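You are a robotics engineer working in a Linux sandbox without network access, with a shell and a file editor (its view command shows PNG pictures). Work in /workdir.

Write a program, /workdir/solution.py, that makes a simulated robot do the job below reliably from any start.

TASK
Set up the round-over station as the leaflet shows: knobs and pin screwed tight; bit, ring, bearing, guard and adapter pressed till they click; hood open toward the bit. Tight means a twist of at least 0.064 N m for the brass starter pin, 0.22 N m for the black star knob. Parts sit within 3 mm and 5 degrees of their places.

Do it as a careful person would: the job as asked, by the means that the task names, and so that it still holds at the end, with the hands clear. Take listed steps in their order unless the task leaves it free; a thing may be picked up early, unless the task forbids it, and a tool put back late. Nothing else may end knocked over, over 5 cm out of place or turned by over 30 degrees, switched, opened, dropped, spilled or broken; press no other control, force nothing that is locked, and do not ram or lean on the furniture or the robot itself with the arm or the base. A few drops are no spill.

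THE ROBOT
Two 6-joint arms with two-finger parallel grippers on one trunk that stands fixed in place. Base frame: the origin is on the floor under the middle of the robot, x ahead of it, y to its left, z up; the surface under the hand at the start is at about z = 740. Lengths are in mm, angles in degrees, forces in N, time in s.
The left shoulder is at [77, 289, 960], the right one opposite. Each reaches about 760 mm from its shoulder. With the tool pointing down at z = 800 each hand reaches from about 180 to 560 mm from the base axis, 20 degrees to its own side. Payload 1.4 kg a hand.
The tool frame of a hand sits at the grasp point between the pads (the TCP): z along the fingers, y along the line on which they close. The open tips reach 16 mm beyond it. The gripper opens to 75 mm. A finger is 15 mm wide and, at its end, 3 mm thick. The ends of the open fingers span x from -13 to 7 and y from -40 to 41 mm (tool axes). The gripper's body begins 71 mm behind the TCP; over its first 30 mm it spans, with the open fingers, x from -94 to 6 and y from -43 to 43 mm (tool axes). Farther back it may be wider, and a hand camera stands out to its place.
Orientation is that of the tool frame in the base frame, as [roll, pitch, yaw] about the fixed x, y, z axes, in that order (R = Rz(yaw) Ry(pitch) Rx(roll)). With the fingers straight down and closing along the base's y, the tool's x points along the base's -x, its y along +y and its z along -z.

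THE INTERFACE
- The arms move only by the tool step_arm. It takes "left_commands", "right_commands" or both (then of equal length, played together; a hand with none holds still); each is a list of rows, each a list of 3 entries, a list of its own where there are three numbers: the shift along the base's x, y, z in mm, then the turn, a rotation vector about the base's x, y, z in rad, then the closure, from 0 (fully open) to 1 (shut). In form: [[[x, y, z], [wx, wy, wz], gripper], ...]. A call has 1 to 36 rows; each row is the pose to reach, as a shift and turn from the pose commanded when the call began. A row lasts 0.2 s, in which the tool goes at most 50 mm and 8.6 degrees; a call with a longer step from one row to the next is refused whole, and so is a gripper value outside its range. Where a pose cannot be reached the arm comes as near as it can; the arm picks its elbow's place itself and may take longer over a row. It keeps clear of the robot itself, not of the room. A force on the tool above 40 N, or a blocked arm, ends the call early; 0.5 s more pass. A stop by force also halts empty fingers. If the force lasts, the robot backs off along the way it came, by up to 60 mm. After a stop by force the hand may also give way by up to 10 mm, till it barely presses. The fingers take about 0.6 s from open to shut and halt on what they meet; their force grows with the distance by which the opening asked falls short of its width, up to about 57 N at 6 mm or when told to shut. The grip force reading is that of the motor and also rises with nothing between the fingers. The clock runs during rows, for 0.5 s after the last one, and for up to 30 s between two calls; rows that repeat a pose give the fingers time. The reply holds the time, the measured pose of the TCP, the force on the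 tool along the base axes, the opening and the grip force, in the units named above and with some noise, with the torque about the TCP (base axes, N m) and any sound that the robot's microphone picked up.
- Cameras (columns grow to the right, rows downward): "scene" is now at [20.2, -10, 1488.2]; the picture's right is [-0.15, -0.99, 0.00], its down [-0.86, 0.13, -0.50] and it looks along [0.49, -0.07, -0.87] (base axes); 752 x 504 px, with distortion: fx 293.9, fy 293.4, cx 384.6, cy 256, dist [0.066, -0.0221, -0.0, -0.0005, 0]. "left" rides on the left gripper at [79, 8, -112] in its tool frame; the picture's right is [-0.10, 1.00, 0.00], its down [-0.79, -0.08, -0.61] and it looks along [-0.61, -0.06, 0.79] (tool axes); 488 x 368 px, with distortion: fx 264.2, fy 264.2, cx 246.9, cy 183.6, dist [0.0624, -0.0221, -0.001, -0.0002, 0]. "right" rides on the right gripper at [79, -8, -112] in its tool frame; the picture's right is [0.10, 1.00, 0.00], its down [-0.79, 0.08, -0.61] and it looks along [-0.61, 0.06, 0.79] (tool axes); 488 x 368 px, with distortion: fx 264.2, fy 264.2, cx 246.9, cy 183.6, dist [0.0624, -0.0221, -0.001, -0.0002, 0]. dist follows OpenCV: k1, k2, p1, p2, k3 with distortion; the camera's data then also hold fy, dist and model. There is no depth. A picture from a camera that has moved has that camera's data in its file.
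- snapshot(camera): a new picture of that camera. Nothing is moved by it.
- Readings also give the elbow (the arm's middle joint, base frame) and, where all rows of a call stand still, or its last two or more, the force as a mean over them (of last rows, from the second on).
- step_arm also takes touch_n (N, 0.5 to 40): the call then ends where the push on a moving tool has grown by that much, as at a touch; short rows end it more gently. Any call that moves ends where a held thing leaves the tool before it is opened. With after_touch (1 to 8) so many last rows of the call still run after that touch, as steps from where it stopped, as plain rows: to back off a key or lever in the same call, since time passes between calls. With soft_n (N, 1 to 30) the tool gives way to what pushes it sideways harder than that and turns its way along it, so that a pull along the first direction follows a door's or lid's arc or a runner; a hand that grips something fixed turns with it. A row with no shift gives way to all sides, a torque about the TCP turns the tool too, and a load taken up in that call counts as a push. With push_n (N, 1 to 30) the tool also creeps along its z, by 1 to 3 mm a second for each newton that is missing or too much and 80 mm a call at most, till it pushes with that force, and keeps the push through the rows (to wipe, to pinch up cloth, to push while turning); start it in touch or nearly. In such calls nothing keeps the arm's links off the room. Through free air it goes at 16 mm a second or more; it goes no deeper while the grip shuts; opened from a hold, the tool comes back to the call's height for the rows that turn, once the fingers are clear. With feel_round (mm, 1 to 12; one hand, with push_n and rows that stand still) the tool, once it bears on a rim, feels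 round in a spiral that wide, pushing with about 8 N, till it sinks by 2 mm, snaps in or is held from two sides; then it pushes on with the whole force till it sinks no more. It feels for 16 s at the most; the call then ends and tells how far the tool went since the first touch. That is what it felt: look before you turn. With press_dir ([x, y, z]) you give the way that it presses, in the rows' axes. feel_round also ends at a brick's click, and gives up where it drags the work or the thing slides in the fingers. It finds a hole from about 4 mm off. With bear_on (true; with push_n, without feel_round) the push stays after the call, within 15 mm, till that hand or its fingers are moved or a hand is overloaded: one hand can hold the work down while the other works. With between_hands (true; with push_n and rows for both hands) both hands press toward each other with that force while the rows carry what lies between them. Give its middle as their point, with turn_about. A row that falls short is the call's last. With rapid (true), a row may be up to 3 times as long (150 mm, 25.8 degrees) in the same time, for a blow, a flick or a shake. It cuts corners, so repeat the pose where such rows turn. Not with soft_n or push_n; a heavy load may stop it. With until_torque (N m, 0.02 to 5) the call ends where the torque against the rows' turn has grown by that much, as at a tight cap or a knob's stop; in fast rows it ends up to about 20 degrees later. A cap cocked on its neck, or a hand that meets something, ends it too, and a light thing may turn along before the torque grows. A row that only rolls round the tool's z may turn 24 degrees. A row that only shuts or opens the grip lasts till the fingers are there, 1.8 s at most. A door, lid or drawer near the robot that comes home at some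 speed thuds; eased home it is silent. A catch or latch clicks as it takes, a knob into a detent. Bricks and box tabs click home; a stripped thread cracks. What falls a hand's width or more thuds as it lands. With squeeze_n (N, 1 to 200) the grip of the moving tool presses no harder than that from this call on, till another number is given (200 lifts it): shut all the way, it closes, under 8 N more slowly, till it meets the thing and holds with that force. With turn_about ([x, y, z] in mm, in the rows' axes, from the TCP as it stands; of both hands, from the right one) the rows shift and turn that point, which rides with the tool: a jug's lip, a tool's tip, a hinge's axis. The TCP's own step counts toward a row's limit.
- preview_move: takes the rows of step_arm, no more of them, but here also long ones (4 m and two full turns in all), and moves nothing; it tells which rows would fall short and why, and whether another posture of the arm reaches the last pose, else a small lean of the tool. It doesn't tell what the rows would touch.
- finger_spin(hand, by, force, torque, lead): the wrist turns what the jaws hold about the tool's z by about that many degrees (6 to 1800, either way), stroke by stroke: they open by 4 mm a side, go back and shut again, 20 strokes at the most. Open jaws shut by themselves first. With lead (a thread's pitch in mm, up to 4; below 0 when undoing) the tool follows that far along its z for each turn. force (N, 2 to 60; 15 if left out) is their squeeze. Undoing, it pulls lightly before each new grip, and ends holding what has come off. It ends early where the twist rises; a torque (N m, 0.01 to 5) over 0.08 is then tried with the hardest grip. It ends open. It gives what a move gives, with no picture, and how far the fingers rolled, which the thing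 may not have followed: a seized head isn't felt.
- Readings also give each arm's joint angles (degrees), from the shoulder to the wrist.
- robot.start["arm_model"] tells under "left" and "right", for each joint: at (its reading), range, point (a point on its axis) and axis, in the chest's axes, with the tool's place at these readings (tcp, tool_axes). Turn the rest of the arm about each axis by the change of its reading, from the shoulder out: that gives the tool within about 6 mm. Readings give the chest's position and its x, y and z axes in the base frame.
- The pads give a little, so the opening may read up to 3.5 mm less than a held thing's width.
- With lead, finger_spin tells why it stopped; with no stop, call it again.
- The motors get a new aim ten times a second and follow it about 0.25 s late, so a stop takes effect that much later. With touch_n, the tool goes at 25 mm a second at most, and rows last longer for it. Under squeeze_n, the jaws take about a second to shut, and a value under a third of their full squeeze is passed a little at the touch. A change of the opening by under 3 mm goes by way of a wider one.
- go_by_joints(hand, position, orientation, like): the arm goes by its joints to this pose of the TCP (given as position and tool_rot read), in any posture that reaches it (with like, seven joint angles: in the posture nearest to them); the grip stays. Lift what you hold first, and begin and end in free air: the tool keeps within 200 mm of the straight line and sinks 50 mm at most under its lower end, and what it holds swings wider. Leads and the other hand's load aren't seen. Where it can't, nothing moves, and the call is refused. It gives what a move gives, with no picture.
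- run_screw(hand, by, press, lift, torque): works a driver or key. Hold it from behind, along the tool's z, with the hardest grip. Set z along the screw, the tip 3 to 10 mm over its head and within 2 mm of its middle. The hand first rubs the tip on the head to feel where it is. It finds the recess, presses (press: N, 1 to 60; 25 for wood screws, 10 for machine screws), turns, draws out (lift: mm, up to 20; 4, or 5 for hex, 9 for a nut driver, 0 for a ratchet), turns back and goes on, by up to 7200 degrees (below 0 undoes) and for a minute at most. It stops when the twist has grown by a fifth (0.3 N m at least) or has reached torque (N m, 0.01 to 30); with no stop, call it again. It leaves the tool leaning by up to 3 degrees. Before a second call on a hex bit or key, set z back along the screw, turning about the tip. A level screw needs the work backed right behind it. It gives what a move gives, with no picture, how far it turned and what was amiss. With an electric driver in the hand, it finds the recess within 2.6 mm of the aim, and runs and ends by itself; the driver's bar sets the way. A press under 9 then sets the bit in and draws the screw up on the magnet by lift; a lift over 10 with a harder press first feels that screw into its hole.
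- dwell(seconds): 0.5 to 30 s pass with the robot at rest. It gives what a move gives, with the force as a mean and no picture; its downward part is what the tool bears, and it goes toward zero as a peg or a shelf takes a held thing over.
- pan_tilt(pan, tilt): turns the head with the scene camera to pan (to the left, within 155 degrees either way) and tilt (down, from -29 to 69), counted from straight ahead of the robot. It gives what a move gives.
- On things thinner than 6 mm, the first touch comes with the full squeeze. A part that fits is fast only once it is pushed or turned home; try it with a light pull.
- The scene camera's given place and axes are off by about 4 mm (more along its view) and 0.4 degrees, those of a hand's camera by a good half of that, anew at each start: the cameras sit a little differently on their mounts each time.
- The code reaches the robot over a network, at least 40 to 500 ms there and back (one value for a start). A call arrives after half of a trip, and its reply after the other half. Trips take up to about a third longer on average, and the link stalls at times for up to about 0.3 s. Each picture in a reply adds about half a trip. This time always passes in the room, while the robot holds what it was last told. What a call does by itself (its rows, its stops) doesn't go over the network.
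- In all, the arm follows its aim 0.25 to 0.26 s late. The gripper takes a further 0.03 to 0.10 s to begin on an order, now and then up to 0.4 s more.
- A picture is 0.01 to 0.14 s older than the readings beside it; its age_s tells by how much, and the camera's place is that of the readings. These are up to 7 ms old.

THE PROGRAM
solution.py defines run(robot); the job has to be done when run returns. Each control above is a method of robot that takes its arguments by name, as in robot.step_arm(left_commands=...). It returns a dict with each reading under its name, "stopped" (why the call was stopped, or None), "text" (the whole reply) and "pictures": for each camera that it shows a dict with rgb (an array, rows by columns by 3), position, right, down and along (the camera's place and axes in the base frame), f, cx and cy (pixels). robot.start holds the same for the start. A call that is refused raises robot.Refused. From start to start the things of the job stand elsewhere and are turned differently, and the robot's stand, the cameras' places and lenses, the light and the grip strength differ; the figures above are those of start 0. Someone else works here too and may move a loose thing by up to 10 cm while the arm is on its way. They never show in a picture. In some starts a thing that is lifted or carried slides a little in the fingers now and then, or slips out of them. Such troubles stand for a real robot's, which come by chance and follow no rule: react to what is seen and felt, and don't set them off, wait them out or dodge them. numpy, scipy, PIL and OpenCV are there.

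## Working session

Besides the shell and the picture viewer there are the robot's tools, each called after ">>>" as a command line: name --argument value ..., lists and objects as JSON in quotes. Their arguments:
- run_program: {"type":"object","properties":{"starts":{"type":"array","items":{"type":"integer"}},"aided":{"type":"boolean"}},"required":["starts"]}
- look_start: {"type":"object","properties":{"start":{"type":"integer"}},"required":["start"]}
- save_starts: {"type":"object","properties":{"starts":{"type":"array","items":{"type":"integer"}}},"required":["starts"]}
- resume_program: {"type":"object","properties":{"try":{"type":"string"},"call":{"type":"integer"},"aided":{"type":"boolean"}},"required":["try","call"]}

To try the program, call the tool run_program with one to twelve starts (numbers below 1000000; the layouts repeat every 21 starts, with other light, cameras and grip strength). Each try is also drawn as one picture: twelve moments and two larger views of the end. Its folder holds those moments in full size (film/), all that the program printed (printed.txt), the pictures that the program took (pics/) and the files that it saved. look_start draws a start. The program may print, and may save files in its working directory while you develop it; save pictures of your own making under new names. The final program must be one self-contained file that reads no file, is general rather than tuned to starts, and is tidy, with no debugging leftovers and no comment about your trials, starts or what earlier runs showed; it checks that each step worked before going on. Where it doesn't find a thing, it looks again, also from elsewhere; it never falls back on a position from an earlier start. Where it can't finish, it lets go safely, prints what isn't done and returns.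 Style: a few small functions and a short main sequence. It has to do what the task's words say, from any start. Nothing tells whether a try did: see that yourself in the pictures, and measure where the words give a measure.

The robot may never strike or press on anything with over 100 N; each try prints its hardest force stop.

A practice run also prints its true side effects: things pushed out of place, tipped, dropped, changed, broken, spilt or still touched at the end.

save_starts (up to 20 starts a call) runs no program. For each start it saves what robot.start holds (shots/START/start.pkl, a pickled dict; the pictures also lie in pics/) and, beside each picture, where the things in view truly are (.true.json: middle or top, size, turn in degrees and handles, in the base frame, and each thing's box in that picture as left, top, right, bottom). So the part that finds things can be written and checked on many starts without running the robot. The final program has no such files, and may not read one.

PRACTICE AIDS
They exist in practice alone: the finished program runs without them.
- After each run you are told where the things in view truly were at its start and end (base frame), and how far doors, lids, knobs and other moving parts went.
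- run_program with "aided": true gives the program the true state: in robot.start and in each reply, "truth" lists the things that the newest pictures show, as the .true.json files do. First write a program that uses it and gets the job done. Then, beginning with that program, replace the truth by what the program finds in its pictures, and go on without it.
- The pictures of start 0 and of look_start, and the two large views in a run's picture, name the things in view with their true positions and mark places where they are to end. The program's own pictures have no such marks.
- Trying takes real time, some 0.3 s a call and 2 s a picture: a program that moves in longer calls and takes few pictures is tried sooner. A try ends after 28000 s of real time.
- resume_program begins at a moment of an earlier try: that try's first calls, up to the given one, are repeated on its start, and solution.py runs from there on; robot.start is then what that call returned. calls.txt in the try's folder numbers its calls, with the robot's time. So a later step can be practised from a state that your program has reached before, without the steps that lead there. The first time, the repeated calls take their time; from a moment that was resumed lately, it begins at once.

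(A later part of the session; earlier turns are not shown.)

```bash
cd /workdir; wc -l src/*; cat src/s6_job.py
```

```text
  316 src/s1_shapes.py
   70 src/s2_kin.py
  529 src/s3_world.py
  203 src/s4_motion.py
  183 src/s5_plan.py
  487 src/s6_job.py
 1788 total
# ---------------------------------------------------------------- finding things

def upright(first, last, gap, lift=0):
    return [at(z=lift, yaw=yaw) for yaw in degrees(first, last, gap)]


WHERE = {
    "plate": ((330, 600, -250, 150), upright(-20, 20, 5, 39.8)),
    "leaflet": ((560, 850, -400, 150), upright(-21, 21, 3)),
    "other leaflet": ((560, 850, 150, 800), upright(-21, 21, 3)),
    "holder": ((280, 680, 0, 480), upright(-45, 45, 5)),
    "fence": ((280, 700, -580, -150), upright(50, 130, 4)),
    "adapter": ((200, 720, -520, 100), [at()]),
    "hood": ((180, 680, -520, 100), upright(-180, 165, 15)),
}


def overview(cell, names):
    """Find things on the table with the head's camera, turning it for those that are missed."""
    for hand in HANDS:
        cell.park(hand)
    for pan, tilt in ((0, 60), (-15, 54), (15, 54)):
        cell.take(cell.robot.pan_tilt(pan=pan, tilt=tilt))
        picture = cell.snapshot("scene")
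        names = [name for name in names
                 if not search(cell.world, picture, name, (*WHERE[name][0], TABLE + 1), WHERE[name][1])]
        if not any("leaflet" not in name for name in names):
            return
    if "plate" in names or "holder" in names:
        raise Trouble("not found: " + ", ".join(names))


def survey(cell):
    for name, (area, _) in WHERE.items():
        cell.world.put(name, None, at(np.mean(area[:2]), np.mean(area[2:]), NOWHERE), STANDING)
    for name, rest in ON_HOLDER.items():
        cell.world.put(name, "holder", rest, SEATED)
    overview(cell, WHERE)


def viewpoint(world, name, spot, height, eyes, way):
    """The easiest hand and tool pose with a free view of a spot: from above and away from these eyes, or along a way."""
    obstacles, views = world.scene([name, *HANDS]), []
    spot = surface(world, name, [spot])[0] + (0, 0, 15)
    angles = np.array(list(product(degrees(-105, 105, 15), degrees(-20, 55, 15))))
    poses = np.array([tool(*spot, *pair) @ at(0, 0, -height) for pair in angles])
    for hand in HANDS:
        for T, pair, cost in zip(poses, angles, strain(hand, poses, obstacles, 75, (0,))):
            eye = (T @ world.rest[hand + " camera"])[:3, 3]
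            ray = unit(spot - eye)
            hidden = cast(obstacles, eye, ray[None])[0][0] < norm(spot - eye)
            if way is None:
                cost += abs(pair + (0, .2)) @ (.3, .8) + 3 * hidden + 5 * any(norm(eye - other) < 80 for other in eyes)
            else:
                cost += 40 * abs(ray @ way * (not hidden) - .65)
            views.append((cost, hand, T))
    return min(views, key=lambda view: view[0])


def resting_poses(kind):
    gap = min(20, 600 / norm(corners_of(kind) - centre_of(kind), axis=1).max())
    return [at(yaw=yaw) @ stance for stance in stances(kind)
            for yaw in degrees(0, 0 if kind in ROUND and abs(stance[2, 2]) > .99 else 359, gap)]


def guesses_for(world, name, last):
    """Poses that a part may have: about as it was last seen, or in a place that is made for it."""
    middle = at(*carry(last, centre_of(name)))
    turned = [middle @ at(yaw=yaw) @ inv(middle) @ last for yaw in degrees(0, 270, 90)]
    return turned + [raised(world.pose(place.base) @ place.rest, place.short) for place in homes(world, name)]


def view(cell, name, spot, height, eyes, way=None):
    """Point a hand's camera at a spot, as far as the arm goes. Returns that hand, or None if neither can."""
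    cost, hand, T = viewpoint(cell.world, name, spot, height, eyes, way)
    if np.isinf(cost):
        return None
    cell.park(other_than(hand))
    cell.closure[hand] = 0
    with suppress(Trouble):
        cell.travel(hand, T)
    eyes.append((T @ cell.world.rest[hand + " camera"])[:3, 3])
    return hand


def examine(cell, name, spot, last, eyes):
    """Search round a spot with the hands' cameras, until two views from different sides agree."""
    world, kind, found, chances = cell.world, kind_of(name), False, 1
    marks = np.array([(0, 0, 0), (0, 0, 30 * (kind not in FLAT)), (30 * (kind not in (*ROUND, "hood")), 0, 0)])
    for _ in range(5):
        reach, height = (40, 90) if found else (130, 140)
        hand = chances and view(cell, name, spot, height, eyes)
        if not hand:
            return False
        cell.look(hand, base="holder")
        area = (spot[0] - reach, spot[0] + reach, spot[1] - reach, spot[1] + reach, np.inf)
        if not search(world, cell.picture, name, area, resting_poses(kind), guesses_for(world, name, last), 50):
            chances -= 1
        elif found and norm(carry(world.pose(name), marks) - carry(last, marks), axis=1).max() < 7:
            return True
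        else:
            last, found, chances = world.pose(name), True, chances + (not found)
            spot = carry(last, centre_of(name))[:2]
    return False


def locate(cell, name):
    """Find a part anew: where it was last, then farther and farther off. Returns whether it was found."""
    world, eyes = cell.world, []
    if world.parent[name] == "holder":
        overview(cell, ["holder"])
    last = world.pose(name)
    centre = carry(last, centre_of(name))[:2]
    grid = sorted(product((270, 430, 590), range(-510, 520, 170)), key=lambda spot: norm(spot - centre))
    for spot in (centre, centre, *grid) * 2:
        world.put(name, None, at(*centre, NOWHERE), STANDING)
        if examine(cell, name, spot, last, eyes):
            return True
    return False


def sight(cell, hand, name, base="plate"):
    """Make sure of a part's pose. Returns whether the base matches its model as well."""
    shares = cell.look(hand, name, base)
    if not shares[name] >= SEEN:
        raise Lost(f"the {name} is not where it should be")
    return shares.get(cell.world.root(base)) != 0


def wall_shading(world, picture, T):
    """How much brighter the hood's side toward -x of T is at the top than at the foot; 0 if it doesn't show.

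    A wall gets brighter upward, while the opening leads into shadow.
    """
    camera = world.pose(picture.frame)
    points = carry(T, np.array(list(product([-29], range(-20, 21, 2), (6, 28)))))
    pixels, rays = picture.pixels(carry(inv(camera), points)), points - camera[:3, 3]
    free = cast(world.scene(["hood"]), camera[:3, 3], unit(rays))[0] > norm(rays, axis=1)
    shown = (free & picture.inside(pixels) & (unit(rays) @ T[:3, 0] > .16)).reshape(-1, 2).all(1)
    if shown.sum() < 8:
        return 0
    u, v = pixels.reshape(-1, 2, 2)[shown].round().astype(int).T
    foot, top = picture.rgb[v, u].mean((1, 2)) + 10
    return np.log(top / foot)


def find_opening(cell):
    """Look at one side of the hood after another, until the open one or all the others were seen."""
    world, turns, walls = cell.world, upright(0, 270, 90), np.zeros(4)
    yaws = np.array([yaw_of(world.pose("hood") @ turn) for turn in turns])
    for side in np.argsort(abs(yaws)):
        if not walls[side] and walls.min() > -.15 and (walls > .08).sum() < 3:
            T = world.pose("hood") @ turns[side] @ at(-29)
            hand = view(cell, "hood", T[:2, 3], 120, [], T[:3, 0])
            if hand:
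                sight(cell, hand, "hood")
                walls += [wall_shading(world, cell.picture, world.pose("hood") @ turn) for turn in turns]
    base = world.parent["hood"]
    world.put("hood", base, inv(world.pose(base)) @ world.pose("hood") @ turns[walls.argmin()], NUDGED)


# ---------------------------------------------------------------- taking and placing

def lower(cell, hand, name, goal, stop, entry=-9, most=6):
    """Steer the tool or its part down to `stop` over a goal, until a push or a click. Returns the height reached.

    It waits over the guide's entry till it is in line, and goes straight on from there.
    """
    waits, clicks = 0, cell.sounds.count("snap")
    for _ in range(40):
        miss = cell.miss(name, goal())
        height, aside = -miss[2], norm(miss[:2])
        if abs(height - stop) < (.8 if stop < 5 else 2) or cell.force(hand)[2] > most or cell.sounds.count("snap") > clicks:
            break
        stride = min(height - stop, max(3, .7 * (height - max(entry + 2, -2))))
        if entry + 1 < height < entry + 6 and aside > .8 and waits < 5:
            stride, waits = height - entry - 3, waits + 1
        elif entry + 6 < height and aside > 4.5 and waits < 2:
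            stride, waits = min(stride, 0), waits + 1
        step = miss * (.9 if aside > 3 else .6) * (height > entry + 1)
        if cell.nudge(hand, name, np.r_[step[:2], -stride, step[3:]], max(1.6, stride / 3)):
            raise Trouble(f"the {hand} hand is blocked")
    return -cell.miss(name, goal())[2]


def end_of(world, move):
    return world.pose(move.place.base) @ move.end


def is_in(world, move):
    """Whether the part has entered its guide, or rests on the table where it should."""
    end, T, place = end_of(world, move), world.pose(move.name), move.place
    step = step_between(end, T)
    turned = tilt_of(inv(end) @ T) / 2 if kind_of(move.name) in ROUND else norm(step[3:])
    across = 12 if place.base == "table" else np.clip(place.entry - place.short, 2.5, 4.5)
    depth = (place.short + place.entry) / 2 or 4
    if place is SEATS["ring"] and norm(step[:2]) < .9:
        depth = place.entry + 2.5  # the fingertips may keep it up; its bevel will lead it in
    return abs(step[2]) < depth and norm(step[:2]) < across and turned < 6 * DEG


def is_screwed(move):
    return move.final and kind_of(move.name) in THREADS


def on_thread(world, move):
    """Whether a screw stands in its seat, where it may not be pulled."""
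    off = inv(end_of(world, move)) @ world.pose(move.name)
    near = norm(off[:2, 3]) < 5 and off[2, 3] < move.place.entry - 1 and tilt_of(off) < 12 * DEG
    return is_screwed(move) and near


def placed(world, move):
    return is_in(world, move) or on_thread(world, move)


def hold_now(world, move):
    return inv(world.pose(move.name)) @ world.pose(move.hand)


def grasp(cell, move):
    world, name, hand = cell.world, move.name, move.hand
    goal = lambda: world.pose(name) @ move.hold
    cell.park(other_than(hand))
    cell.closure[hand] = 1 - move.opening / 75
    cell.travel(hand, raised(goal(), 48))
    sight(cell, hand, name)
    lower(cell, hand, hand, goal, 22)
    sight(cell, hand, name)
    if lower(cell, hand, hand, goal, 0) > 3:
        raise Trouble(f"the fingers met something beside the {name}")
    cell.jaws(hand, 0)
    if not -6 < world.opening[hand] - move.grip.width < 4:
        raise Lost(f"the fingers missed the {name}")
    world.attach(name, hand, doubt(1.2, 1, 2, 4))


def lift(cell, move):
    if cell.shift(move.hand, (0, 0, 40), 5, 2, touch_n=20):
        raise Trouble(f"the {move.name} does not come free")
    sight(cell, move.hand, move.name)
    pads = [carry(hold, np.array([0, 0, 10])) for hold in (move.hold, hold_now(cell.world, move))]
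    if norm(pads[0] - pads[1]) > 9:
        raise Trouble(f"the {move.name} slid in the fingers")


def next_aim(misses):
    """Where a guide most likely is, given the offsets at which the part landed on its rim."""
    grid = np.array(list(product(np.linspace(-3, 3, 25), repeat=2)))
    near = lambda offset, width: np.exp(-.5 * np.square((grid - offset) / width).sum(1))
    return grid[np.prod([near(0, 1)] + [1 - .7 * near(miss, .6) for miss in misses], 0).argmax()]


def hover(cell, move, goal):
    """Carry the part to where it hangs free over a goal."""
    world, name, hand = cell.world, move.name, move.hand
    poses = np.array([raised(goal, move.place.entry + height) for height in range(30, 75, 6)])
    T = poses[np.minimum(gaps_at(world.scene([hand, name]), poses, thing_points(name)), 12).argmax()]
    cell.travel(hand, T @ inv(world.pose(name)) @ world.pose(hand), 20)
    sight(cell, hand, name, move.place.base)


def still_fits(world, move):
    """Whether the hand can bring the part to its place as it now holds it."""
    there = raised(end_of(world, move), move.place.short + 3) @ hold_now(world, move)
    cost = strain(move.hand, there[None], world.scene([move.name, *HANDS]), world.opening[move.hand], (0,))[0]
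    return np.isfinite(cost) or distance(hold_now(world, move), move.hold, 50) < 5


def insert(cell, move):
    """Set the part into its guide; where it lands on the rim, lift it and aim anew."""
    world, name, hand, place, misses = cell.world, move.name, move.hand, move.place, []
    beside = lambda: world.pose(place.base) @ at(place.aside) @ move.end
    leaning = at(-place.aside / 6) @ move.end @ pose(turn=(0, place.lean, 0))
    goal = lambda: at(*next_aim(misses)) @ world.pose(place.base) @ leaning
    stop = place.short if move.final and name in PRESSED else -4
    hover(cell, move, beside())
    for attempt in range(12):
        if not still_fits(world, move):
            raise Trouble(f"the {name} has shifted too far in the fingers")
        lower(cell, hand, name, beside, place.entry + 9)
        sight(cell, hand, name, place.base)
        over = cell.aim[hand]
        lower(cell, hand, name, goal, stop, place.entry, min(5 + attempt / 2, 8))
        world.may_tip(name, 3 * DEG)
        entered = sight(cell, hand, name, place.base) and placed(world, move) or cell.latched()
        misses.append(-cell.miss(name, end_of(world, move))[:2])
        if entered and (not is_screwed(move) or takes_thread(cell, move)):
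            return
        cell.shift(hand, (0, 0, max(0, over[2, 3] + 2 - cell.aim[hand][2, 3])), 3, 0)
        cell.shift(hand, step_between(cell.aim[hand], raised(over, 2)), 10, 2)
        world.may_tip(name, 3 * DEG)
    raise Trouble(f"the {name} does not go in")


def press(cell, hand):
    """Push straight down, harder each time, until the click."""
    for force in (8, 12, 15):
        if not cell.latched():
            cell.send(hand, [cell.aim[hand]], 9, push_n=force, press_dir=[0, 0, -1], bear_on=True)


def let_go(cell, move):
    world, name, hand = cell.world, move.name, move.hand
    if cell.force(hand)[2] > 5 and name not in PRESSED:
        cell.shift(hand, (0, 0, cell.force(hand)[2] / 2), 3, 2)
    off = inv(end_of(world, move)) @ world.pose(name)
    world.put(name, move.place.base, move.end @ at(yaw=yaw_of(off)), doubt(max(1.5, norm(off[:2, 3])), 2, 4, 3))
    cell.jaws(hand, world.opening[hand] + 10, 1.5 * (move.final and name in PRESSED))


def press_ring(cell, move):
    """Push it flush with the fingertips."""
    cell.shift(move.hand, (0, 0, 14), 5, 2)
    cell.jaws(move.hand, 43)
    goal = lambda: raised(end_of(cell.world, move), 6.4 - move.grip.low) @ move.hold
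    lower(cell, move.hand, move.hand, goal, 4)
    press(cell, move.hand)


def leave(cell, move):
    """Lift the hand off a part and check that it sits in its place."""
    world, name, place = cell.world, move.name, move.place
    cell.shift(move.hand, (0, 0, 40), 6, 2)
    sight(cell, move.hand, name)
    if move.final:
        off = inv(end_of(world, move)) @ world.pose(name)
        if norm(off[:3, 3]) > 2.5 or tilt_of(off) > 4 * DEG or name in (*PRESSED, "ring") and not cell.latched():
            raise Trouble(f"the {name} does not sit fast in its place")
        world.put(name, place.base, move.end @ at(yaw=yaw_of(off) * (kind_of(name) in ROUND)), SEATED)


def put_down(cell, move):
    """Lower a part, however it lies in the fingers, onto the table: where it came from, or on a free spot."""
    world, name, hand = cell.world, move.name, move.hand
    T = world.pose(move.start.base) @ move.start.rest
    spots = [(T[:2, 3], 0), *product(table_spots(world, name), degrees(-90, 90, 45))]
    tools = np.array([at(*spot, 0, yaw) @ at(*-T[:2, 3]) @ T @ move.hold for spot, yaw in spots])
    ends = tools @ inv(hold_now(world, move))
    tools[:, 2, 3] += TABLE + 2 - carry(ends[0], corners_of(name))[:, 2].min()
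    costs = strain(hand, tools, world.scene([name, *HANDS]), move.opening)
    for i, end in enumerate(tools @ inv(hold_now(world, move))):
        costs[i] += 99 * (not has_room(world, name, Place(None, end), 15 if i else 0)) + 10 * (i > 0)
    end = tools[costs.argmin()]
    cell.travel(hand, raised(end, 50))
    lower(cell, hand, hand, lambda: end, -10, 40)


def withdraw(cell, move):
    """Get the hand empty and clear after a trouble; a part goes back to its place on the holder, or onto the table."""
    world, name, hand = cell.world, move.name, move.hand
    back = move._replace(place=move.start, end=move.start.rest, final=False)
    bases = lambda: [way.place.base for way in (move, back) if placed(world, way) and way.place.base != "table"]
    for way_out in (insert, put_down)[move.start.base == "table":]:
        if cell.held(hand) and not bases():
            with suppress(Trouble):
                way_out(cell, back)
    if cell.held(hand):
        with suppress(Trouble):
            cell.shift(hand, (0, 0, TABLE - world.pose(hand)[2, 3]), 5, touch_n=8)
        world.attach(name, next(iter(bases()), None), NUDGED)
    cell.jaws(hand, max(world.opening[hand] + 7, move.opening))
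    cell.shift(hand, (0, 0, 40), 6, 2)


# ---------------------------------------------------------------- screwing

class Spindle:
    """Turns the screw in a hand about the axis of its seat, between a low and a high angle."""

    def __init__(self, cell, move):
        world, self.cell, self.hand = cell.world, cell, move.hand
        self.axis, self.hold = world.pose(move.place.base) @ move.place.rest, hold_now(world, move)
        self.height = np.clip(-cell.miss(move.name, self.axis)[2], 0, move.place.short)
        self.angle, ends = self.angle_near(0), []
        for way in (-1, 1):
            angles = self.angle + way * degrees(0, 120, 4)
            poses = np.array([self.tool_at(angle, 0) for angle in angles[1:]])
            costs = strain(move.hand, poses, world.scene([move.name, *HANDS]), move.grip.loose, (-6, 9))
            ends.append(angles[max(0, np.isinf([*costs, np.inf]).argmax() - 2)])
        middle = np.clip(np.mean(ends), self.angle - 60 * DEG, self.angle + 60 * DEG)
        self.low, self.high = max(ends[0], middle - 65 * DEG), min(ends[1], middle + 65 * DEG)

    def tool_at(self, angle, press):
        return self.axis @ at(z=self.height - press, yaw=angle) @ self.hold

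    def angle_near(self, guess):
        return guess + yaw_of(at(yaw=-guess) @ inv(self.axis) @ self.cell.world.pose(self.hand) @ inv(self.hold))

    def swing(self, last, press, pace=7, **options):
        """Turn at so many degrees a row. Returns whether the twist stopped it."""
        angles = np.linspace(self.angle, last, int(abs(last - self.angle) / (pace * DEG)) + 2)[1:]
        poses = [self.cell.reading_for(self.hand, self.tool_at(angle, press)) for angle in angles]
        stop = self.cell.send(self.hand, poses, 2, **options)
        self.angle = self.angle_near(last) if stop else last
        return "torque" in (stop or "")


def takes_thread(cell, move):
    """Turn a screw back and on again, and try with a light pull whether it holds."""
    spindle = Spindle(cell, move)
    spindle.swing(min(spindle.high, max(spindle.angle, spindle.low + 70 * DEG)), 1.5)
    spindle.swing(max(spindle.low, spindle.angle - 70 * DEG), 2.5, until_torque=.12)
    before = cell.world.pose(move.hand)
    cell.shift(move.hand, (0, 0, 9), 3, 3)
    return cell.miss(move.hand, before)[2] > -4


def screw(cell, move):
    """Turn a part down its thread in quick strokes; once the twist rises, a slow one makes it tight."""
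    world, name, hand, spindle, snug = cell.world, move.name, move.hand, Spindle(cell, move), False
    for _ in range(int(9 * 2 * np.pi / max(spindle.high - spindle.low, .4))):
        first, (twist, pace) = spindle.angle, THREADS[kind_of(name)] if snug else (.07, 7)
        stopped = spindle.swing(spindle.low, 2.5, pace, until_torque=twist)
        if stopped and snug:
            return
        spindle.height, snug = max(0, spindle.height - (first - spindle.angle) / (2 * np.pi)), stopped
        world.attach(name, move.place.base, SEATED)
        cell.jaws(hand, move.grip.loose + 2)
        spindle.swing(spindle.high, 0)
        cell.jaws(hand, 0)
        world.attach(name, hand, doubt(1, 1, 1, 3))
    raise Trouble(f"the {name} does not get tight")


# ---------------------------------------------------------------- the job

def carry_out(cell, move):
    world, name = cell.world, move.name
    grasp(cell, move)
    if not placed(world, move):
        lift(cell, move)
        insert(cell, move)
    if is_screwed(move):
        screw(cell, move)
    elif move.final and name in PRESSED:
        press(cell, move.hand)
    elif name != "ring" and -cell.miss(name, end_of(world, move))[2] > .8:
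        lower(cell, move.hand, name, partial(end_of, world, move), -3, 99, 12)
    let_go(cell, move)
    if move.final and name == "ring":
        press_ring(cell, move)
    leave(cell, move)


def mount(cell, name):
    """Bring a part into its seat. After a trouble: free the hand, find the part anew, and grip it another way."""
    world, troubles, shunned, cell.sounds = cell.world, 0, [], ""
    unsure, fell = world.pose(name)[2, 3] < 0, False
    for _ in range(16):
        move = None
        try:
            if troubles > 11 or unsure and not locate(cell, name):
                break
            if name == "hood" and tilt_of(world.pose(name)) < 10 * DEG:
                find_opening(cell)
            move, unsure = next_move(world, name, shunned), False
            carry_out(cell, move)
            if move.final:
                return
        except (Trouble, cell.robot.Refused) as trouble:
            print(f"Trouble: {trouble}.")
            if move:
                shunned += [world.pose(move.start.base) @ move.start.rest @ move.hold, end_of(world, move) @ move.hold]
                withdraw(cell, move)
            troubles += 1 if move or isinstance(trouble, Lost) else 4
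            unsure = isinstance(trouble, Lost) or not move or not world.parent[name]
            fell = fell or unsure
            if name == "bearing" and fell and not unsure and move.final and is_in(world, move):
                # It looks the same from both sides, but clicks only one way up.
                world.put(name, "bit", move.end @ pose((0, 0, 7.6), (np.pi, 0, 0)), SEATED)
    raise Trouble(f"the {name} could not be mounted")


def run(robot):
    cell, to_do = Cell(robot), list(SEATS)
    try:
        survey(cell)
        while to_do:
            mount(cell, to_do[0])
            to_do.pop(0)
        print("The station is set up.")
    except (Trouble, robot.Refused) as trouble:
        print(f"Stopped: {trouble}. Not done: {', '.join(to_do)}.")
    for hand in HANDS:
        with suppress(Trouble):
            cell.park(hand)
```

```bash
cd /workdir; cat src/s3_world.py
```

```text
# ---------------------------------------------------------------- what is known of the room

def doubt(across, up, tilt, yaw):
    """Standard deviations of a pose, from mm and degrees."""
    return np.array([across, across, up, tilt * DEG, tilt * DEG, yaw * DEG])


SLACK = doubt(.6, .6, .15, .15)
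STANDING, LYING, SEATED = doubt(10, .3, .1, 7), doubt(8, 1, 4, 8), doubt(.25, .25, .3, .6)
NUDGED, SLID, LEANING = doubt(4, 1, 1, 4), doubt(3, 3, 6, 3), doubt(4, 3, 12, 8)
SEEN = .45


class World:
    """Kalman filter. A frame rests on its parent: the base (None), a thing or a hand."""

    def __init__(self):
        self.x, self.P = np.zeros(0), np.zeros((0, 0))
        self.slots, self.rest, self.parent, self.spin = {}, {}, {}, {}
        self.read, self.basis, self.opening = {}, {}, {}
        self.things = []
        for hand in HANDS:
            self.forget(hand + " arm", ARM_DOUBT)
            self.forget(hand + " slack", SLACK)
        self.put("table", None, at(z=TABLE), np.zeros(6))
        self.put("stand", None, at(), np.zeros(6))

    def saved(self):
        return {key: value.copy() for key, value in vars(self).items()}

    def restore(self, state):
        self.__dict__ = {key: value.copy() for key, value in state.items()}

    def forget(self, key, sigma):
        if key not in self.slots:
            self.slots[key] = len(self.x) + np.arange(len(sigma))
            self.x, self.P = np.pad(self.x, (0, len(sigma))), np.pad(self.P, (0, len(sigma)))
        i = self.slots[key]
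        self.x[i] = self.P[i] = self.P[:, i] = 0
        self.loosen(key, sigma)

    def loosen(self, key, sigma):
        """Add doubt; that about a thing counts along the base axes."""
        i = self.slots[key]
        axes = np.kron(np.eye(2), self.pose(key)[:3, :3]) if key in self.things else np.eye(len(i))
        self.P[np.ix_(i, i)] += axes.T * np.square(sigma) @ axes

    def put(self, name, parent, rest, sigma):
        self.parent[name], self.rest[name] = parent, rest
        if kind_of(name) in SHAPES and name not in self.things:
            self.things.append(name)
        self.forget(name, sigma)

    def attach(self, name, parent, sigma):
        """Leave a thing where it is, and let it follow another frame from now on."""
        self.put(name, parent, inv(self.pose(parent)) @ self.pose(name), sigma)

    def respin(self, name, angle, sigma):
        """Turn a round part's model within its frame."""
        self.spin[name] = self.spin.get(name, 0) + angle
        self.loosen(name, sigma)

    def may_tip(self, name, sigma):
        """Add the doubt that a held part has turned between the pads."""
        i, pads = self.slots[name], self.pose(self.parent[name]) @ at(z=9)
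        twist = adjoint(inv(self.pose(name)) @ pads)[:, 4] * sigma
        self.P[np.ix_(i, i)] += np.outer(twist, twist)

    def note_arm(self, hand, read, q):
        if hand in self.read:
            kept = np.exp(-distance(self.read[hand], read, 200) / 150)
            i = self.slots[hand + " slack"]
            self.x[i] *= kept
            self.P[i] *= kept
            self.P[:, i] *= kept
            self.loosen(hand + " slack", SLACK * np.sqrt(1 - kept ** 2))
        self.read[hand], self.basis[hand] = read, error_basis(hand, q)

    def arm_error(self, hand, basis):
        return basis @ self.x[self.slots[hand + " arm"]] + self.x[self.slots[hand + " slack"]]

    def pose(self, name):
        if name is None:
            return np.eye(4)
        if name in HANDS:
            return moved(self.read[name], self.arm_error(name, self.basis[name]))
        return self.pose(self.parent[name]) @ self.rest[name] @ pose(*np.split(self.x[self.slots[name]], 2))

    def jacobian(self, name):
        """The twist of a frame about the base's origin for each entry of the state."""
        if name is None:
            return np.zeros((6, len(self.x)))
        if name in HANDS:
            J, about = self.jacobian(None), adjoint(at(*self.pose(name)[:3, 3]))
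            J[:, self.slots[name + " arm"]], J[:, self.slots[name + " slack"]] = about @ self.basis[name], about
            return J
        J = self.jacobian(self.parent[name])
        J[:, self.slots[name]] = adjoint(self.pose(name))
        return J

    def family(self, name):
        """A thing and all that rests on it."""
        return [name] + [n for child in self.things if self.parent[child] == name for n in self.family(child)]

    def root(self, name):
        return self.root(self.parent[name]) if self.parent[name] in self.things else name

    def pieces(self, name):
        """The solids of a thing or of a hand's fingers, with their poses."""
        T = self.pose(name)
        if name in HANDS:
            return [(T @ at(y=side * self.opening[name] / 2), FINGERS[side]) for side in (-1, 1)]
        return [(T @ at(yaw=self.spin.get(name, 0)), SHAPES[kind_of(name)])]

    def scene(self, without=()):
        palms = [(self.pose(hand), SHAPES["palm"]) for hand in HANDS if hand not in without]
        return palms + [p for name in (*self.things, *HANDS) if name not in without for p in self.pieces(name)]


def cast(pieces, eye, rays):
    """Distance, colour and upward part of the normal where each ray first meets a solid."""
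    depth, colour, up = np.full(len(rays), np.inf), np.full((len(rays), 3), np.nan), np.zeros(len(rays))
    for T, solids in pieces:
        start, ways = carry(inv(T), eye), rays @ T[:3, :3]
        for solid in solids:
            centre = solid.middle - start
            k = np.flatnonzero(centre @ centre - (ways @ centre) ** 2 < solid.radius ** 2)
            if not len(k):
                continue
            normals = solid.planes[:, :3]
            closing = ways[k] @ normals.T + 1e-9
            reach = -(normals @ start + solid.planes[:, 3]) / closing
            entries = np.where(closing < 0, reach, -np.inf)
            enter, leave = entries.max(1), np.where(closing > 0, reach, np.inf).min(1)
            rising = (normals @ T[2, :3])[entries.argmax(1)]
            for x, y, r in solid.bores:
                flat = ways[k, :2]
                off = start[:2] + flat * enter[:, None] - (x, y)
                a, b, c = (flat * flat).sum(1) + 1e-12, (off * flat).sum(1), (off * off).sum(1) - r * r
                enter = np.where(c < 0, enter + (np.sqrt(np.maximum(b * b - a * c, 0)) - b) / a, enter)
                rising = np.where(c < 0, 0, rising)
            hit = (0 < enter) & (enter < np.minimum(leave, depth[k]))
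            depth[k[hit]], colour[k[hit]], up[k[hit]] = enter[hit], solid.colour, rising[hit]
    return depth, colour, up


def clearance(pieces, points):
    """How far each point stays from the solids at least, up to 40 mm."""
    gaps = np.full(len(points), 40.0)
    for T, solids in pieces:
        corners, local = np.vstack([solid.corners for solid in solids]), carry(inv(T), points)
        near = np.flatnonzero(((local > corners.min(0) - 40) & (local < corners.max(0) + 40)).all(1))
        for solid in solids if len(near) else ():
            k = near[((local[near] - solid.middle) ** 2).sum(1) < (solid.radius + 40) ** 2]
            outside = (local[k] @ solid.planes[:, :3].T + solid.planes[:, 3]).max(1)
            for x, y, r in solid.bores:
                outside = np.maximum(outside, r - norm(local[k, :2] - (x, y), axis=1))
            gaps[k] = np.minimum(gaps[k], outside)
    return gaps


def gaps_at(pieces, poses, points, margins=0):
    """The clearance of a body with these points, at each of some poses."""
    placed = points @ poses[:, :3, :3].transpose(0, 2, 1) + poses[:, None, :3, 3]
    return (clearance(pieces, placed.reshape(-1, 3)).reshape(len(poses), len(points)) - margins).min(1)


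# ---------------------------------------------------------------- pictures

def camera_pose(picture):
    axes = np.array([picture["right"], picture["down"], picture["along"]]).T
    return pose(picture["position"], Rotation.from_matrix(axes).as_rotvec())


class Picture:
    def __init__(self, data, camera):
        self.frame, self.rgb, self.fields = camera + " camera", data["rgb"].astype(np.float32), {}
        self.size = np.array(self.rgb.shape[1::-1])
        self.f, self.c = np.array([data["f"], data["fy"]]), np.array([data["cx"], data["cy"]])
        self.dist = np.array(data["dist"], float)
        smooth = cv2.GaussianBlur(self.rgb, (0, 0), .7)
        gx, gy = cv2.Sobel(smooth, -1, 1, 0, scale=.25), cv2.Sobel(smooth, -1, 0, 1, scale=.25)
        scale = 1 / (np.sqrt((gx * gx + gy * gy).sum(2, keepdims=True)) + 20)
        gx, gy = gx * scale, gy * scale
        self.gradients = np.dstack([gx, gy, (gx * gx - gy * gy).sum(2), 2 * (gx * gy).sum(2)])

    def pixels(self, points):
        """Where points in the camera's frame show."""
        z = np.maximum(points[..., 2], 1e-3)
        x, y = np.clip(points[..., 0] / z, -1.7, 1.7), np.clip(points[..., 1] / z, -1.2, 1.2)
        k1, k2, p1, p2, k3 = self.dist
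        r = x * x + y * y
        gain = 1 + r * (k1 + r * (k2 + r * k3)) + 2 * (p1 * y + p2 * x)
        return np.stack([x * gain + p2 * r, y * gain + p1 * r], -1) * self.f + self.c

    def rays(self, pixels):
        K = np.array([[self.f[0], 0, self.c[0]], [0, self.f[1], self.c[1]], [0, 0, 1]])
        flat = cv2.undistortPoints(pixels.reshape(-1, 1, 2), K, self.dist).reshape(-1, 2)
        return unit(np.c_[flat, np.ones(len(flat))])

    def inside(self, pixels):
        return ((pixels > 3) & (pixels < self.size - 4)).all(-1)

    def response(self, pixels, edges, blur):
        """How well the picture's gradients suit the edges, for each set of pixel places."""
        if blur not in self.fields:
            field = cv2.GaussianBlur(self.gradients, (0, 0), blur) * np.sqrt(1 + blur ** 2 / 2, dtype=np.float32)
            field[[0, -1]] = field[:, [0, -1]] = 0
            self.fields[blur] = field.reshape(-1, 8)
        u, v = np.clip(pixels + .5, 0, self.size - 1).astype(np.int32).T
        n, step = edges.normals, edges.steps
        plain = np.where(step.any(1), .3, 1)
        wanted = np.c_[step * n[:, :1], step * n[:, 1:], plain * (n[:, 0] ** 2 - n[:, 1] ** 2), plain * 2 * n.prod(1)]
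        found = self.fields[blur].take((v * self.size[0] + u).T, axis=0)
        return found.reshape(len(found), -1) @ wanted.astype(np.float32).ravel()

    def profiles(self, edges, reach):
        """The contrast across each edge, in steps of half a pixel."""
        offsets = np.arange(-reach - 1, reach + 1.1, .5)
        along = edges.normals[:, ::-1] * (1, -1)
        across = edges.pixels[:, None] + offsets[:, None] * edges.normals[:, None]
        rgb = sum(cv2.remap(self.rgb, (across + k * along[:, None]).astype(np.float32), None, cv2.INTER_CUBIC,
                            borderMode=cv2.BORDER_REPLICATE) for k in (-.8, 0, .8)) / 3
        change = (rgb[:, 4:] + rgb[:, 3:-1] - rgb[:, :-4] - rgb[:, 1:-3]) / 3
        size, agreed = norm(change, axis=2), np.einsum("nsc,nc->ns", change, edges.steps)
        agreed = np.maximum(agreed, 0) * np.clip(1.4 * agreed / (size + 1e-6), 0, 1)
        return np.where(edges.steps.any(1)[:, None], agreed, size), offsets[2:-2]


def nearest_peaks(profiles, offsets, expected, width):
    """For each edge, the offset and weight of the clearest contrast near the expected offset."""
    middle = profiles[:, 1:-1]
    peak = (middle >= profiles[:, :-2]) & (middle > profiles[:, 2:]) & (middle > 4)
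    worth = peak * middle / (middle + 15) * np.exp(-.5 * ((offsets[1:-1] - expected[:, None]) / width) ** 2)
    i, j = np.arange(len(worth)), worth.argmax(1)
    a, b, c = profiles[i, j], profiles[i, j + 1], profiles[i, j + 2]
    found = worth[i, j] > 0
    return found * (offsets[j + 1] + .25 * (a - c) / np.minimum(a - 2 * b + c, -1e-6)), found * b / (b + 15)


class Edges:
    """The edge samples of some things that a picture should show."""

    def __init__(self, world, picture, names, blockers, most=2000):
        camera = world.pose(picture.frame)
        eye, into = camera[:3, 3], inv(camera)
        parts = [(i, into @ T, solid.edges_from(carry(inv(T), eye)))
                 for i, name in enumerate(names) for T, solids in world.pieces(name) for solid in solids]
        self.owners = np.concatenate([np.full(len(e), i) for i, _, e in parts])
        self.points = np.vstack([carry(T, e[:, :3]) for _, T, e in parts])
        ways = np.vstack([e[:, 3:] @ T[:3, :3].T for _, T, e in parts])
        self.pixels = picture.pixels(self.points)
        along = picture.pixels(self.points + .5 * ways) - self.pixels
        self.normals, self.steps = unit(along)[:, ::-1] * (1, -1), np.zeros_like(ways)
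        depth = self.points[:, 2]
        self.keep((depth > 30) & picture.inside(self.pixels) & (norm(along, axis=1) * depth > .1 * picture.f[0]))
        self.thin(3 * most)
        if len(self.points):
            self.drop_hidden(picture, camera, blockers)
        self.thin(most)

    def keep(self, which):
        self.__dict__ = {key: value[which] for key, value in vars(self).items()}

    def thin(self, most):
        self.keep(np.random.default_rng(0).permutation(len(self.points))[:most])

    def drop_hidden(self, picture, camera, blockers):
        """Also notes the change of colour across an edge, where the model can tell it."""
        beside = [picture.rays(self.pixels + k * self.normals) for k in (1.3, -1.3)]
        rays = np.vstack([unit(self.points), *beside]) @ camera[:3, :3].T
        depth, colour, up = (a.reshape(3, len(self.points), -1) for a in cast(blockers, camera[:3, 3], rays))
        lit = colour * (.8 + .2 * up)
        step = np.nan_to_num(lit[1] - lit[2]) * (colour[1] != colour[2]).any(1, keepdims=True)
        self.steps = unit(step) * (norm(step, axis=1, keepdims=True) > 35)
        self.keep((depth[..., 0] + [[1], [12], [12]] > norm(self.points, axis=1)).all(0))

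    def flow(self, picture):
        """Pixel motion for a twist of the samples in the camera's frame."""
        x, y, z = self.points.T
        shift = np.moveaxis(np.array([[z, 0 * z, -x], [0 * z, z, -y]]) / z ** 2, 2, 0) * picture.f[:, None]
        return np.concatenate([shift, np.cross(self.points[:, None], shift)], axis=2)


# ---------------------------------------------------------------- fitting the models

def relative(world, picture, names):
    """The twists of things in the camera's frame for each entry of the state."""
    into, own = adjoint(inv(world.pose(picture.frame))), world.jacobian(picture.frame)
    return np.vstack([into @ (world.jacobian(name) - own) for name in names])


def align(picture, edges, spread):
    """Random search for the twist, within its covariance, that lays the edges on the picture."""
    rng, flow = np.random.default_rng(0), edges.flow(picture)
    metric, firmness = np.einsum("nij,nik->jk", flow, flow) / len(flow), inv(spread)
    width = np.sqrt(np.trace(metric @ spread))
    if width < 1.2:
        return np.zeros(6)

    def draw(covariance, n):
        return rng.normal(size=(n, 6)) @ np.linalg.cholesky((covariance + covariance.T) / 2).T

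    twists = draw(2 * spread, int(np.clip(300 * width, 800, 4000)))
    for blur in [b for b in (6, 4, 3, 2, 1.5) if b < width / 2] + [1.5, 1, 1]:
        places = edges.pixels + (twists @ flow.reshape(-1, 6).T).reshape(len(twists), -1, 2)
        worth = picture.response(places, edges, blur) - .3 * ((twists @ firmness) * twists).sum(1)
        best = twists[np.argsort(-worth)[:24]]
        steps = draw(inv(firmness + metric / blur ** 2), 600) * rng.uniform(.1, 1, (600, 1))
        twists = np.vstack([best, np.tile(best, (25, 1)) + steps])
    return best[0]


def fit(world, picture, names, least=SEEN):
    """Fit things that move as one. Returns the share of their edges that show as the model says (nan: out of view).

    The filter takes the result in only if the share is at least `least`; else it is 0.
    """
    start = world.x.copy()
    edges = Edges(world, picture, names, world.scene(), 300)
    if len(edges.points) < 12:
        return np.nan
    G = relative(world, picture, names[:1])
    far = max(1, norm(edges.points.mean(0)) / 180)
    scatter = adjoint(at(*edges.points.mean(0))) * doubt(.06, .12 * far, .06, .06) * far ** 1.5
    spread = G @ world.P @ G.T + scatter @ scatter.T
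    world.x += world.P @ G.T @ np.linalg.solve(spread, align(picture, edges, spread))
    for widths in ((2.5, 2, 1.5, 1), (1, .8, .7)):
        edges, G = Edges(world, picture, names, world.scene()), relative(world, picture, names)
        if len(edges.points) < 12:
            world.x = start
            return np.nan
        n = len(edges.points)
        A = np.zeros((n, len(names), 6))
        A[np.arange(n), edges.owners] = np.einsum("ni,nij->nj", edges.normals, edges.flow(picture))
        A = A.reshape(n, -1)
        spread = G @ world.P @ G.T + np.kron(np.eye(len(names)), scatter @ scatter.T)
        profiles, offsets = picture.profiles(edges, 2 + int(2 * widths[0]))
        behind, twist = G @ (start - world.x), np.zeros(len(G))
        for width in widths:
            found, weight = nearest_peaks(profiles, offsets, A @ twist, width)
            weight *= np.where(edges.steps.any(1), 1, .6) / (1 + ((found - A @ twist) / (.7 * width)) ** 2) ** 2
            information = A.T @ (A * weight[:, None])
            gain = inv(np.eye(len(G)) + information @ spread)
            pull = gain @ A.T @ (weight * (found - A @ behind))
            twist = behind + spread @ pull
        world.x = start + world.P @ G.T @ pull
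    met = (weight > 0) & (abs(found - A @ twist) < 1)
    if met.mean() < least:
        world.x = start
        return 0.0
    world.P -= world.P @ G.T @ gain @ information @ G @ world.P
    world.P = (world.P + world.P.T) / 2
    return met.mean()


def slips_past(world, name):
    """Whether a part that is held would lie beyond the pads."""
    hand = world.parent[name]
    if hand not in HANDS:
        return False
    jaws = np.array(list(product(range(-8, 6, 2), np.linspace(-.45, .45, 5) * world.opening[hand], range(0, 16, 2))))
    return clearance(world.pieces(name), carry(world.pose(hand), jaws)).min() > 1


def best_fit(world, picture, names, enough, changes):
    """Fit; where the match is weak, try again after each of some changes to the world, and keep the best."""
    before, share = world.saved(), fit(world, picture, names)
    to_beat, after = share + .1, world.saved()
    for change in changes if share < enough else ():
        world.restore(before)
        change()
        other = fit(world, picture, names)
        if other > to_beat and not slips_past(world, names[0]):
            share, to_beat, after = other, other, world.saved()
    world.restore(after)
    return share


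def second_thoughts(world, name):
    """Ways in which a thing may have moved: nudged, spun, or slid and tipped in the fingers."""
    T, hand, spins = world.pose(name), world.parent[name], degrees(0, {"bit": 160, "knob": 60}.get(kind_of(name), 0), 18)
    changes = [partial(world.respin, name, spin, SLID if hand in HANDS else NUDGED) for spin in spins]
    if hand in HANDS:
        pads = world.pose(hand) @ at(z=8)
        slips = [at(z=-slide) for slide in (7, 14, 21)]
        slips += [pads @ pose(turn=(0, tip, 0)) @ inv(pads) for tip in degrees(-36, 36, 18) if tip]
        changes += [partial(world.put, name, hand, inv(world.pose(hand)) @ slip @ T, SLID) for slip in slips]
    return changes + [partial(world.loosen, name, LEANING)] * (hand not in HANDS)


# ---------------------------------------------------------------- searching a picture

def shade(rgb):
    """Hue and brightness, in units of their usual spread."""
    total = rgb.sum(-1, keepdims=True) + 30
    return np.concatenate([(rgb + 10) / total / .045, np.log(total) / .3], -1).astype(np.float32)


def alike(shades, colours):
    return (1 + np.square(shades - shade(colours)).sum(-1) / 6) ** -3


def rendered(world, picture, pieces, pixels):
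    """The points, in the camera's frame, and the colours that the model shows at some pixels."""
    camera, rays = world.pose(picture.frame), picture.rays(pixels)
    depth, colour, _ = cast(pieces, camera[:3, 3], rays @ camera[:3, :3].T)
    return rays * depth[:, None], colour


def compare(world, picture):
    """Note the picture's shades without its colour cast, and how far the known things on the table account for each."""
    u, v = np.meshgrid(*[np.arange(.5, size, 2) for size in picture.size])
    colours = rendered(world, picture, world.scene(), np.c_[u.ravel(), v.ravel()])[1].reshape(*u.shape, 3)
    colours, rgb = colours.repeat(2, 0).repeat(2, 1), cv2.blur(picture.rgb, (2, 2))
    picture.shades = shade(rgb / np.nanmedian((rgb / colours).reshape(-1, 3), axis=0))
    picture.known = np.nan_to_num(alike(picture.shades, colours)) * (colours != SLATE).any(2)


def likeness(picture, points, colours):
    """How much better these colours suit each set of points than those of the known things do; metal may have any."""
    u, v = np.moveaxis(np.clip(picture.pixels(points) + .5, 0, picture.size - 1).astype(np.int32), -1, 0)
    gain = np.nan_to_num(alike(picture.shades[v, u], colours), nan=.4) - .8 * picture.known[v, u]
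    return np.maximum(gain.mean(-1), 0)


def looks_of(world, picture, name, others, most):
    """A thing's visible edges, and points on its visible faces with their colours."""
    own = [piece for member in world.family(name) for piece in world.pieces(member)]
    edges = Edges(world, picture, world.family(name), own + others, most)
    if len(edges.points) < 20:
        return edges, [], []
    pixels = np.array(list(product(*np.linspace(edges.pixels.min(0), edges.pixels.max(0), int(most ** .5)).T)))
    (points, colours), behind = (rendered(world, picture, pieces, pixels) for pieces in (own, others))
    shown = points[:, 2] < behind[0][:, 2]
    return edges, points[shown], colours[shown]


def evidence(world, picture, name):
    """How many of a thing's edges show sharply in the picture, their share, and how far its colours match."""
    edges, points, colours = looks_of(world, picture, name, world.scene(world.family(name)), 900)
    if not len(points):
        return 0, 0, 0
    edges.steps *= 0
    profiles, offsets = picture.profiles(edges, 4)
    sharp = profiles[:, abs(offsets) <= 1].max(1) - np.median(profiles, 1) > 3.5
    return sharp.sum(), sharp.mean(), likeness(picture, points, colours)


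def surface(world, name, places):
    """The points that a thing would land on from above at these places."""
    sky = np.array([400, 0, 1e6])
    rays = unit(np.c_[places, np.full(len(places), TABLE)] - sky)
    depth = cast(world.scene([*world.family(name), *HANDS]), sky, rays)[0]
    return sky + rays * np.minimum(depth, sky[2] - TABLE + 1)[:, None]


def candidates(world, picture, name, area, poses):
    """The likeliest places of a thing that rests in one of these poses. The area also gives their greatest height."""
    camera, found, kept = world.pose(picture.frame), [], []
    xs, ys = np.arange(*area[:2], 6), np.arange(*area[2:4], 6)
    spots = surface(world, name, list(product(xs, ys)))
    spots[:, 2] = grey_closing(spots[:, 2].reshape(len(xs), -1), 4).ravel()
    spots = spots[picture.inside(picture.pixels(carry(inv(camera), spots))) & (spots[:, 2] < area[4])]
    if not len(spots):
        return []
    middle = spots[norm(spots - spots.mean(0), axis=1).argmin()]
    blur = np.clip(round(6 * picture.f[0] / norm(middle - camera[:3, 3])), 2, 6)
    shifts = ((spots - middle) @ camera[:3, :3])[:, None].astype(np.float32)
    for stance in poses:
        world.put(name, None, at(*middle) @ stance, STANDING)
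        edges, points, colours = looks_of(world, picture, name, world.pieces("table"), 90)
        if len(points):
            worth = np.concatenate([picture.response(picture.pixels(edges.points + part), edges, blur)
                                    * likeness(picture, points + part, colours) ** 2
                                    for part in np.array_split(shifts, 1 + len(shifts) // 500)]) / len(edges.points)
            found += [(worth[i], at(*spots[i]) @ stance) for i in np.argsort(-worth)[:20]]
    for _, T in sorted(found, key=lambda pair: -pair[0]):
        if len(kept) < 10 and all(distance(T, other, 60) > 20 for other in kept):
            kept.append(T)
    return kept


Trial = namedtuple("Trial", "worth share fair pose world")


def try_pose(world, picture, name, T, sigma):
    """Fit a thing from a guess, and weigh what speaks for it there. It has to rest on something."""
    before = world.saved()
    world.put(name, None, T, sigma)
    fit(world, picture, world.family(name), 0)
    count, share, colour = evidence(world, picture, name)
    gap = abs(clearance(world.scene(world.family(name)), carry(world.pose(name), thing_points(name))).min())
    worth = count * share ** 3 * colour / (1 + (gap / 6) ** 2) * (.85 if sigma is LEANING else 1)
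    trial = Trial(worth, share, share > .68 and colour > .12 and gap < 6, world.pose(name), world.saved())
    world.restore(before)
    return trial


def tumbled(world, picture, name, T, rng):
    """A part's pose turned at random, and moved along the line of sight until it rests on something."""
    turn, centre = rng.normal(size=3) * (18, 18, 50 if kind_of(name) in ROUND else 18) * DEG, at(*centre_of(name))
    T = T @ centre @ at(yaw=turn[2]) @ pose(turn=(*turn[:2], 0)) @ inv(centre)
    ray = unit((T @ centre)[:3, 3] - world.pose(picture.frame)[:3, 3])
    poses = np.array([at(*ray * depth) @ T for depth in range(-20, 21, 2)])
    return poses[(gaps_at(world.scene(world.family(name)), poses, thing_points(name)) < .7).argmax()]


def search(world, picture, name, area, poses, guesses=(), tumbles=0):
    """Look for a thing all over an area, and at some guessed poses. Returns whether it was found.

    Unless one fits very well, the best ones are also tried tumbled: a part may lean on another.
    """
    before, rng = world.saved(), np.random.default_rng(0)
    world.put(name, None, at(z=NOWHERE), STANDING)
    world.spin[name] = 0
    compare(world, picture)
    trials = [try_pose(world, picture, name, T, STANDING if tilt_of(T) < DEG else LYING)
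              for T in (*guesses, *candidates(world, picture, name, area, poses))]
    for i in range(tumbles):
        trials.sort(key=lambda trial: -trial.worth)
        if trials[0].share < .95:
            T = tumbled(world, picture, name, trials[i % 3 * (2 * i < tumbles)].pose, rng)
            trials.append(try_pose(world, picture, name, T, LEANING))
    fair = [trial for trial in trials if trial.fair]
    world.restore(max(fair, key=lambda trial: trial.worth).world if fair else before)
    return bool(fair)
```

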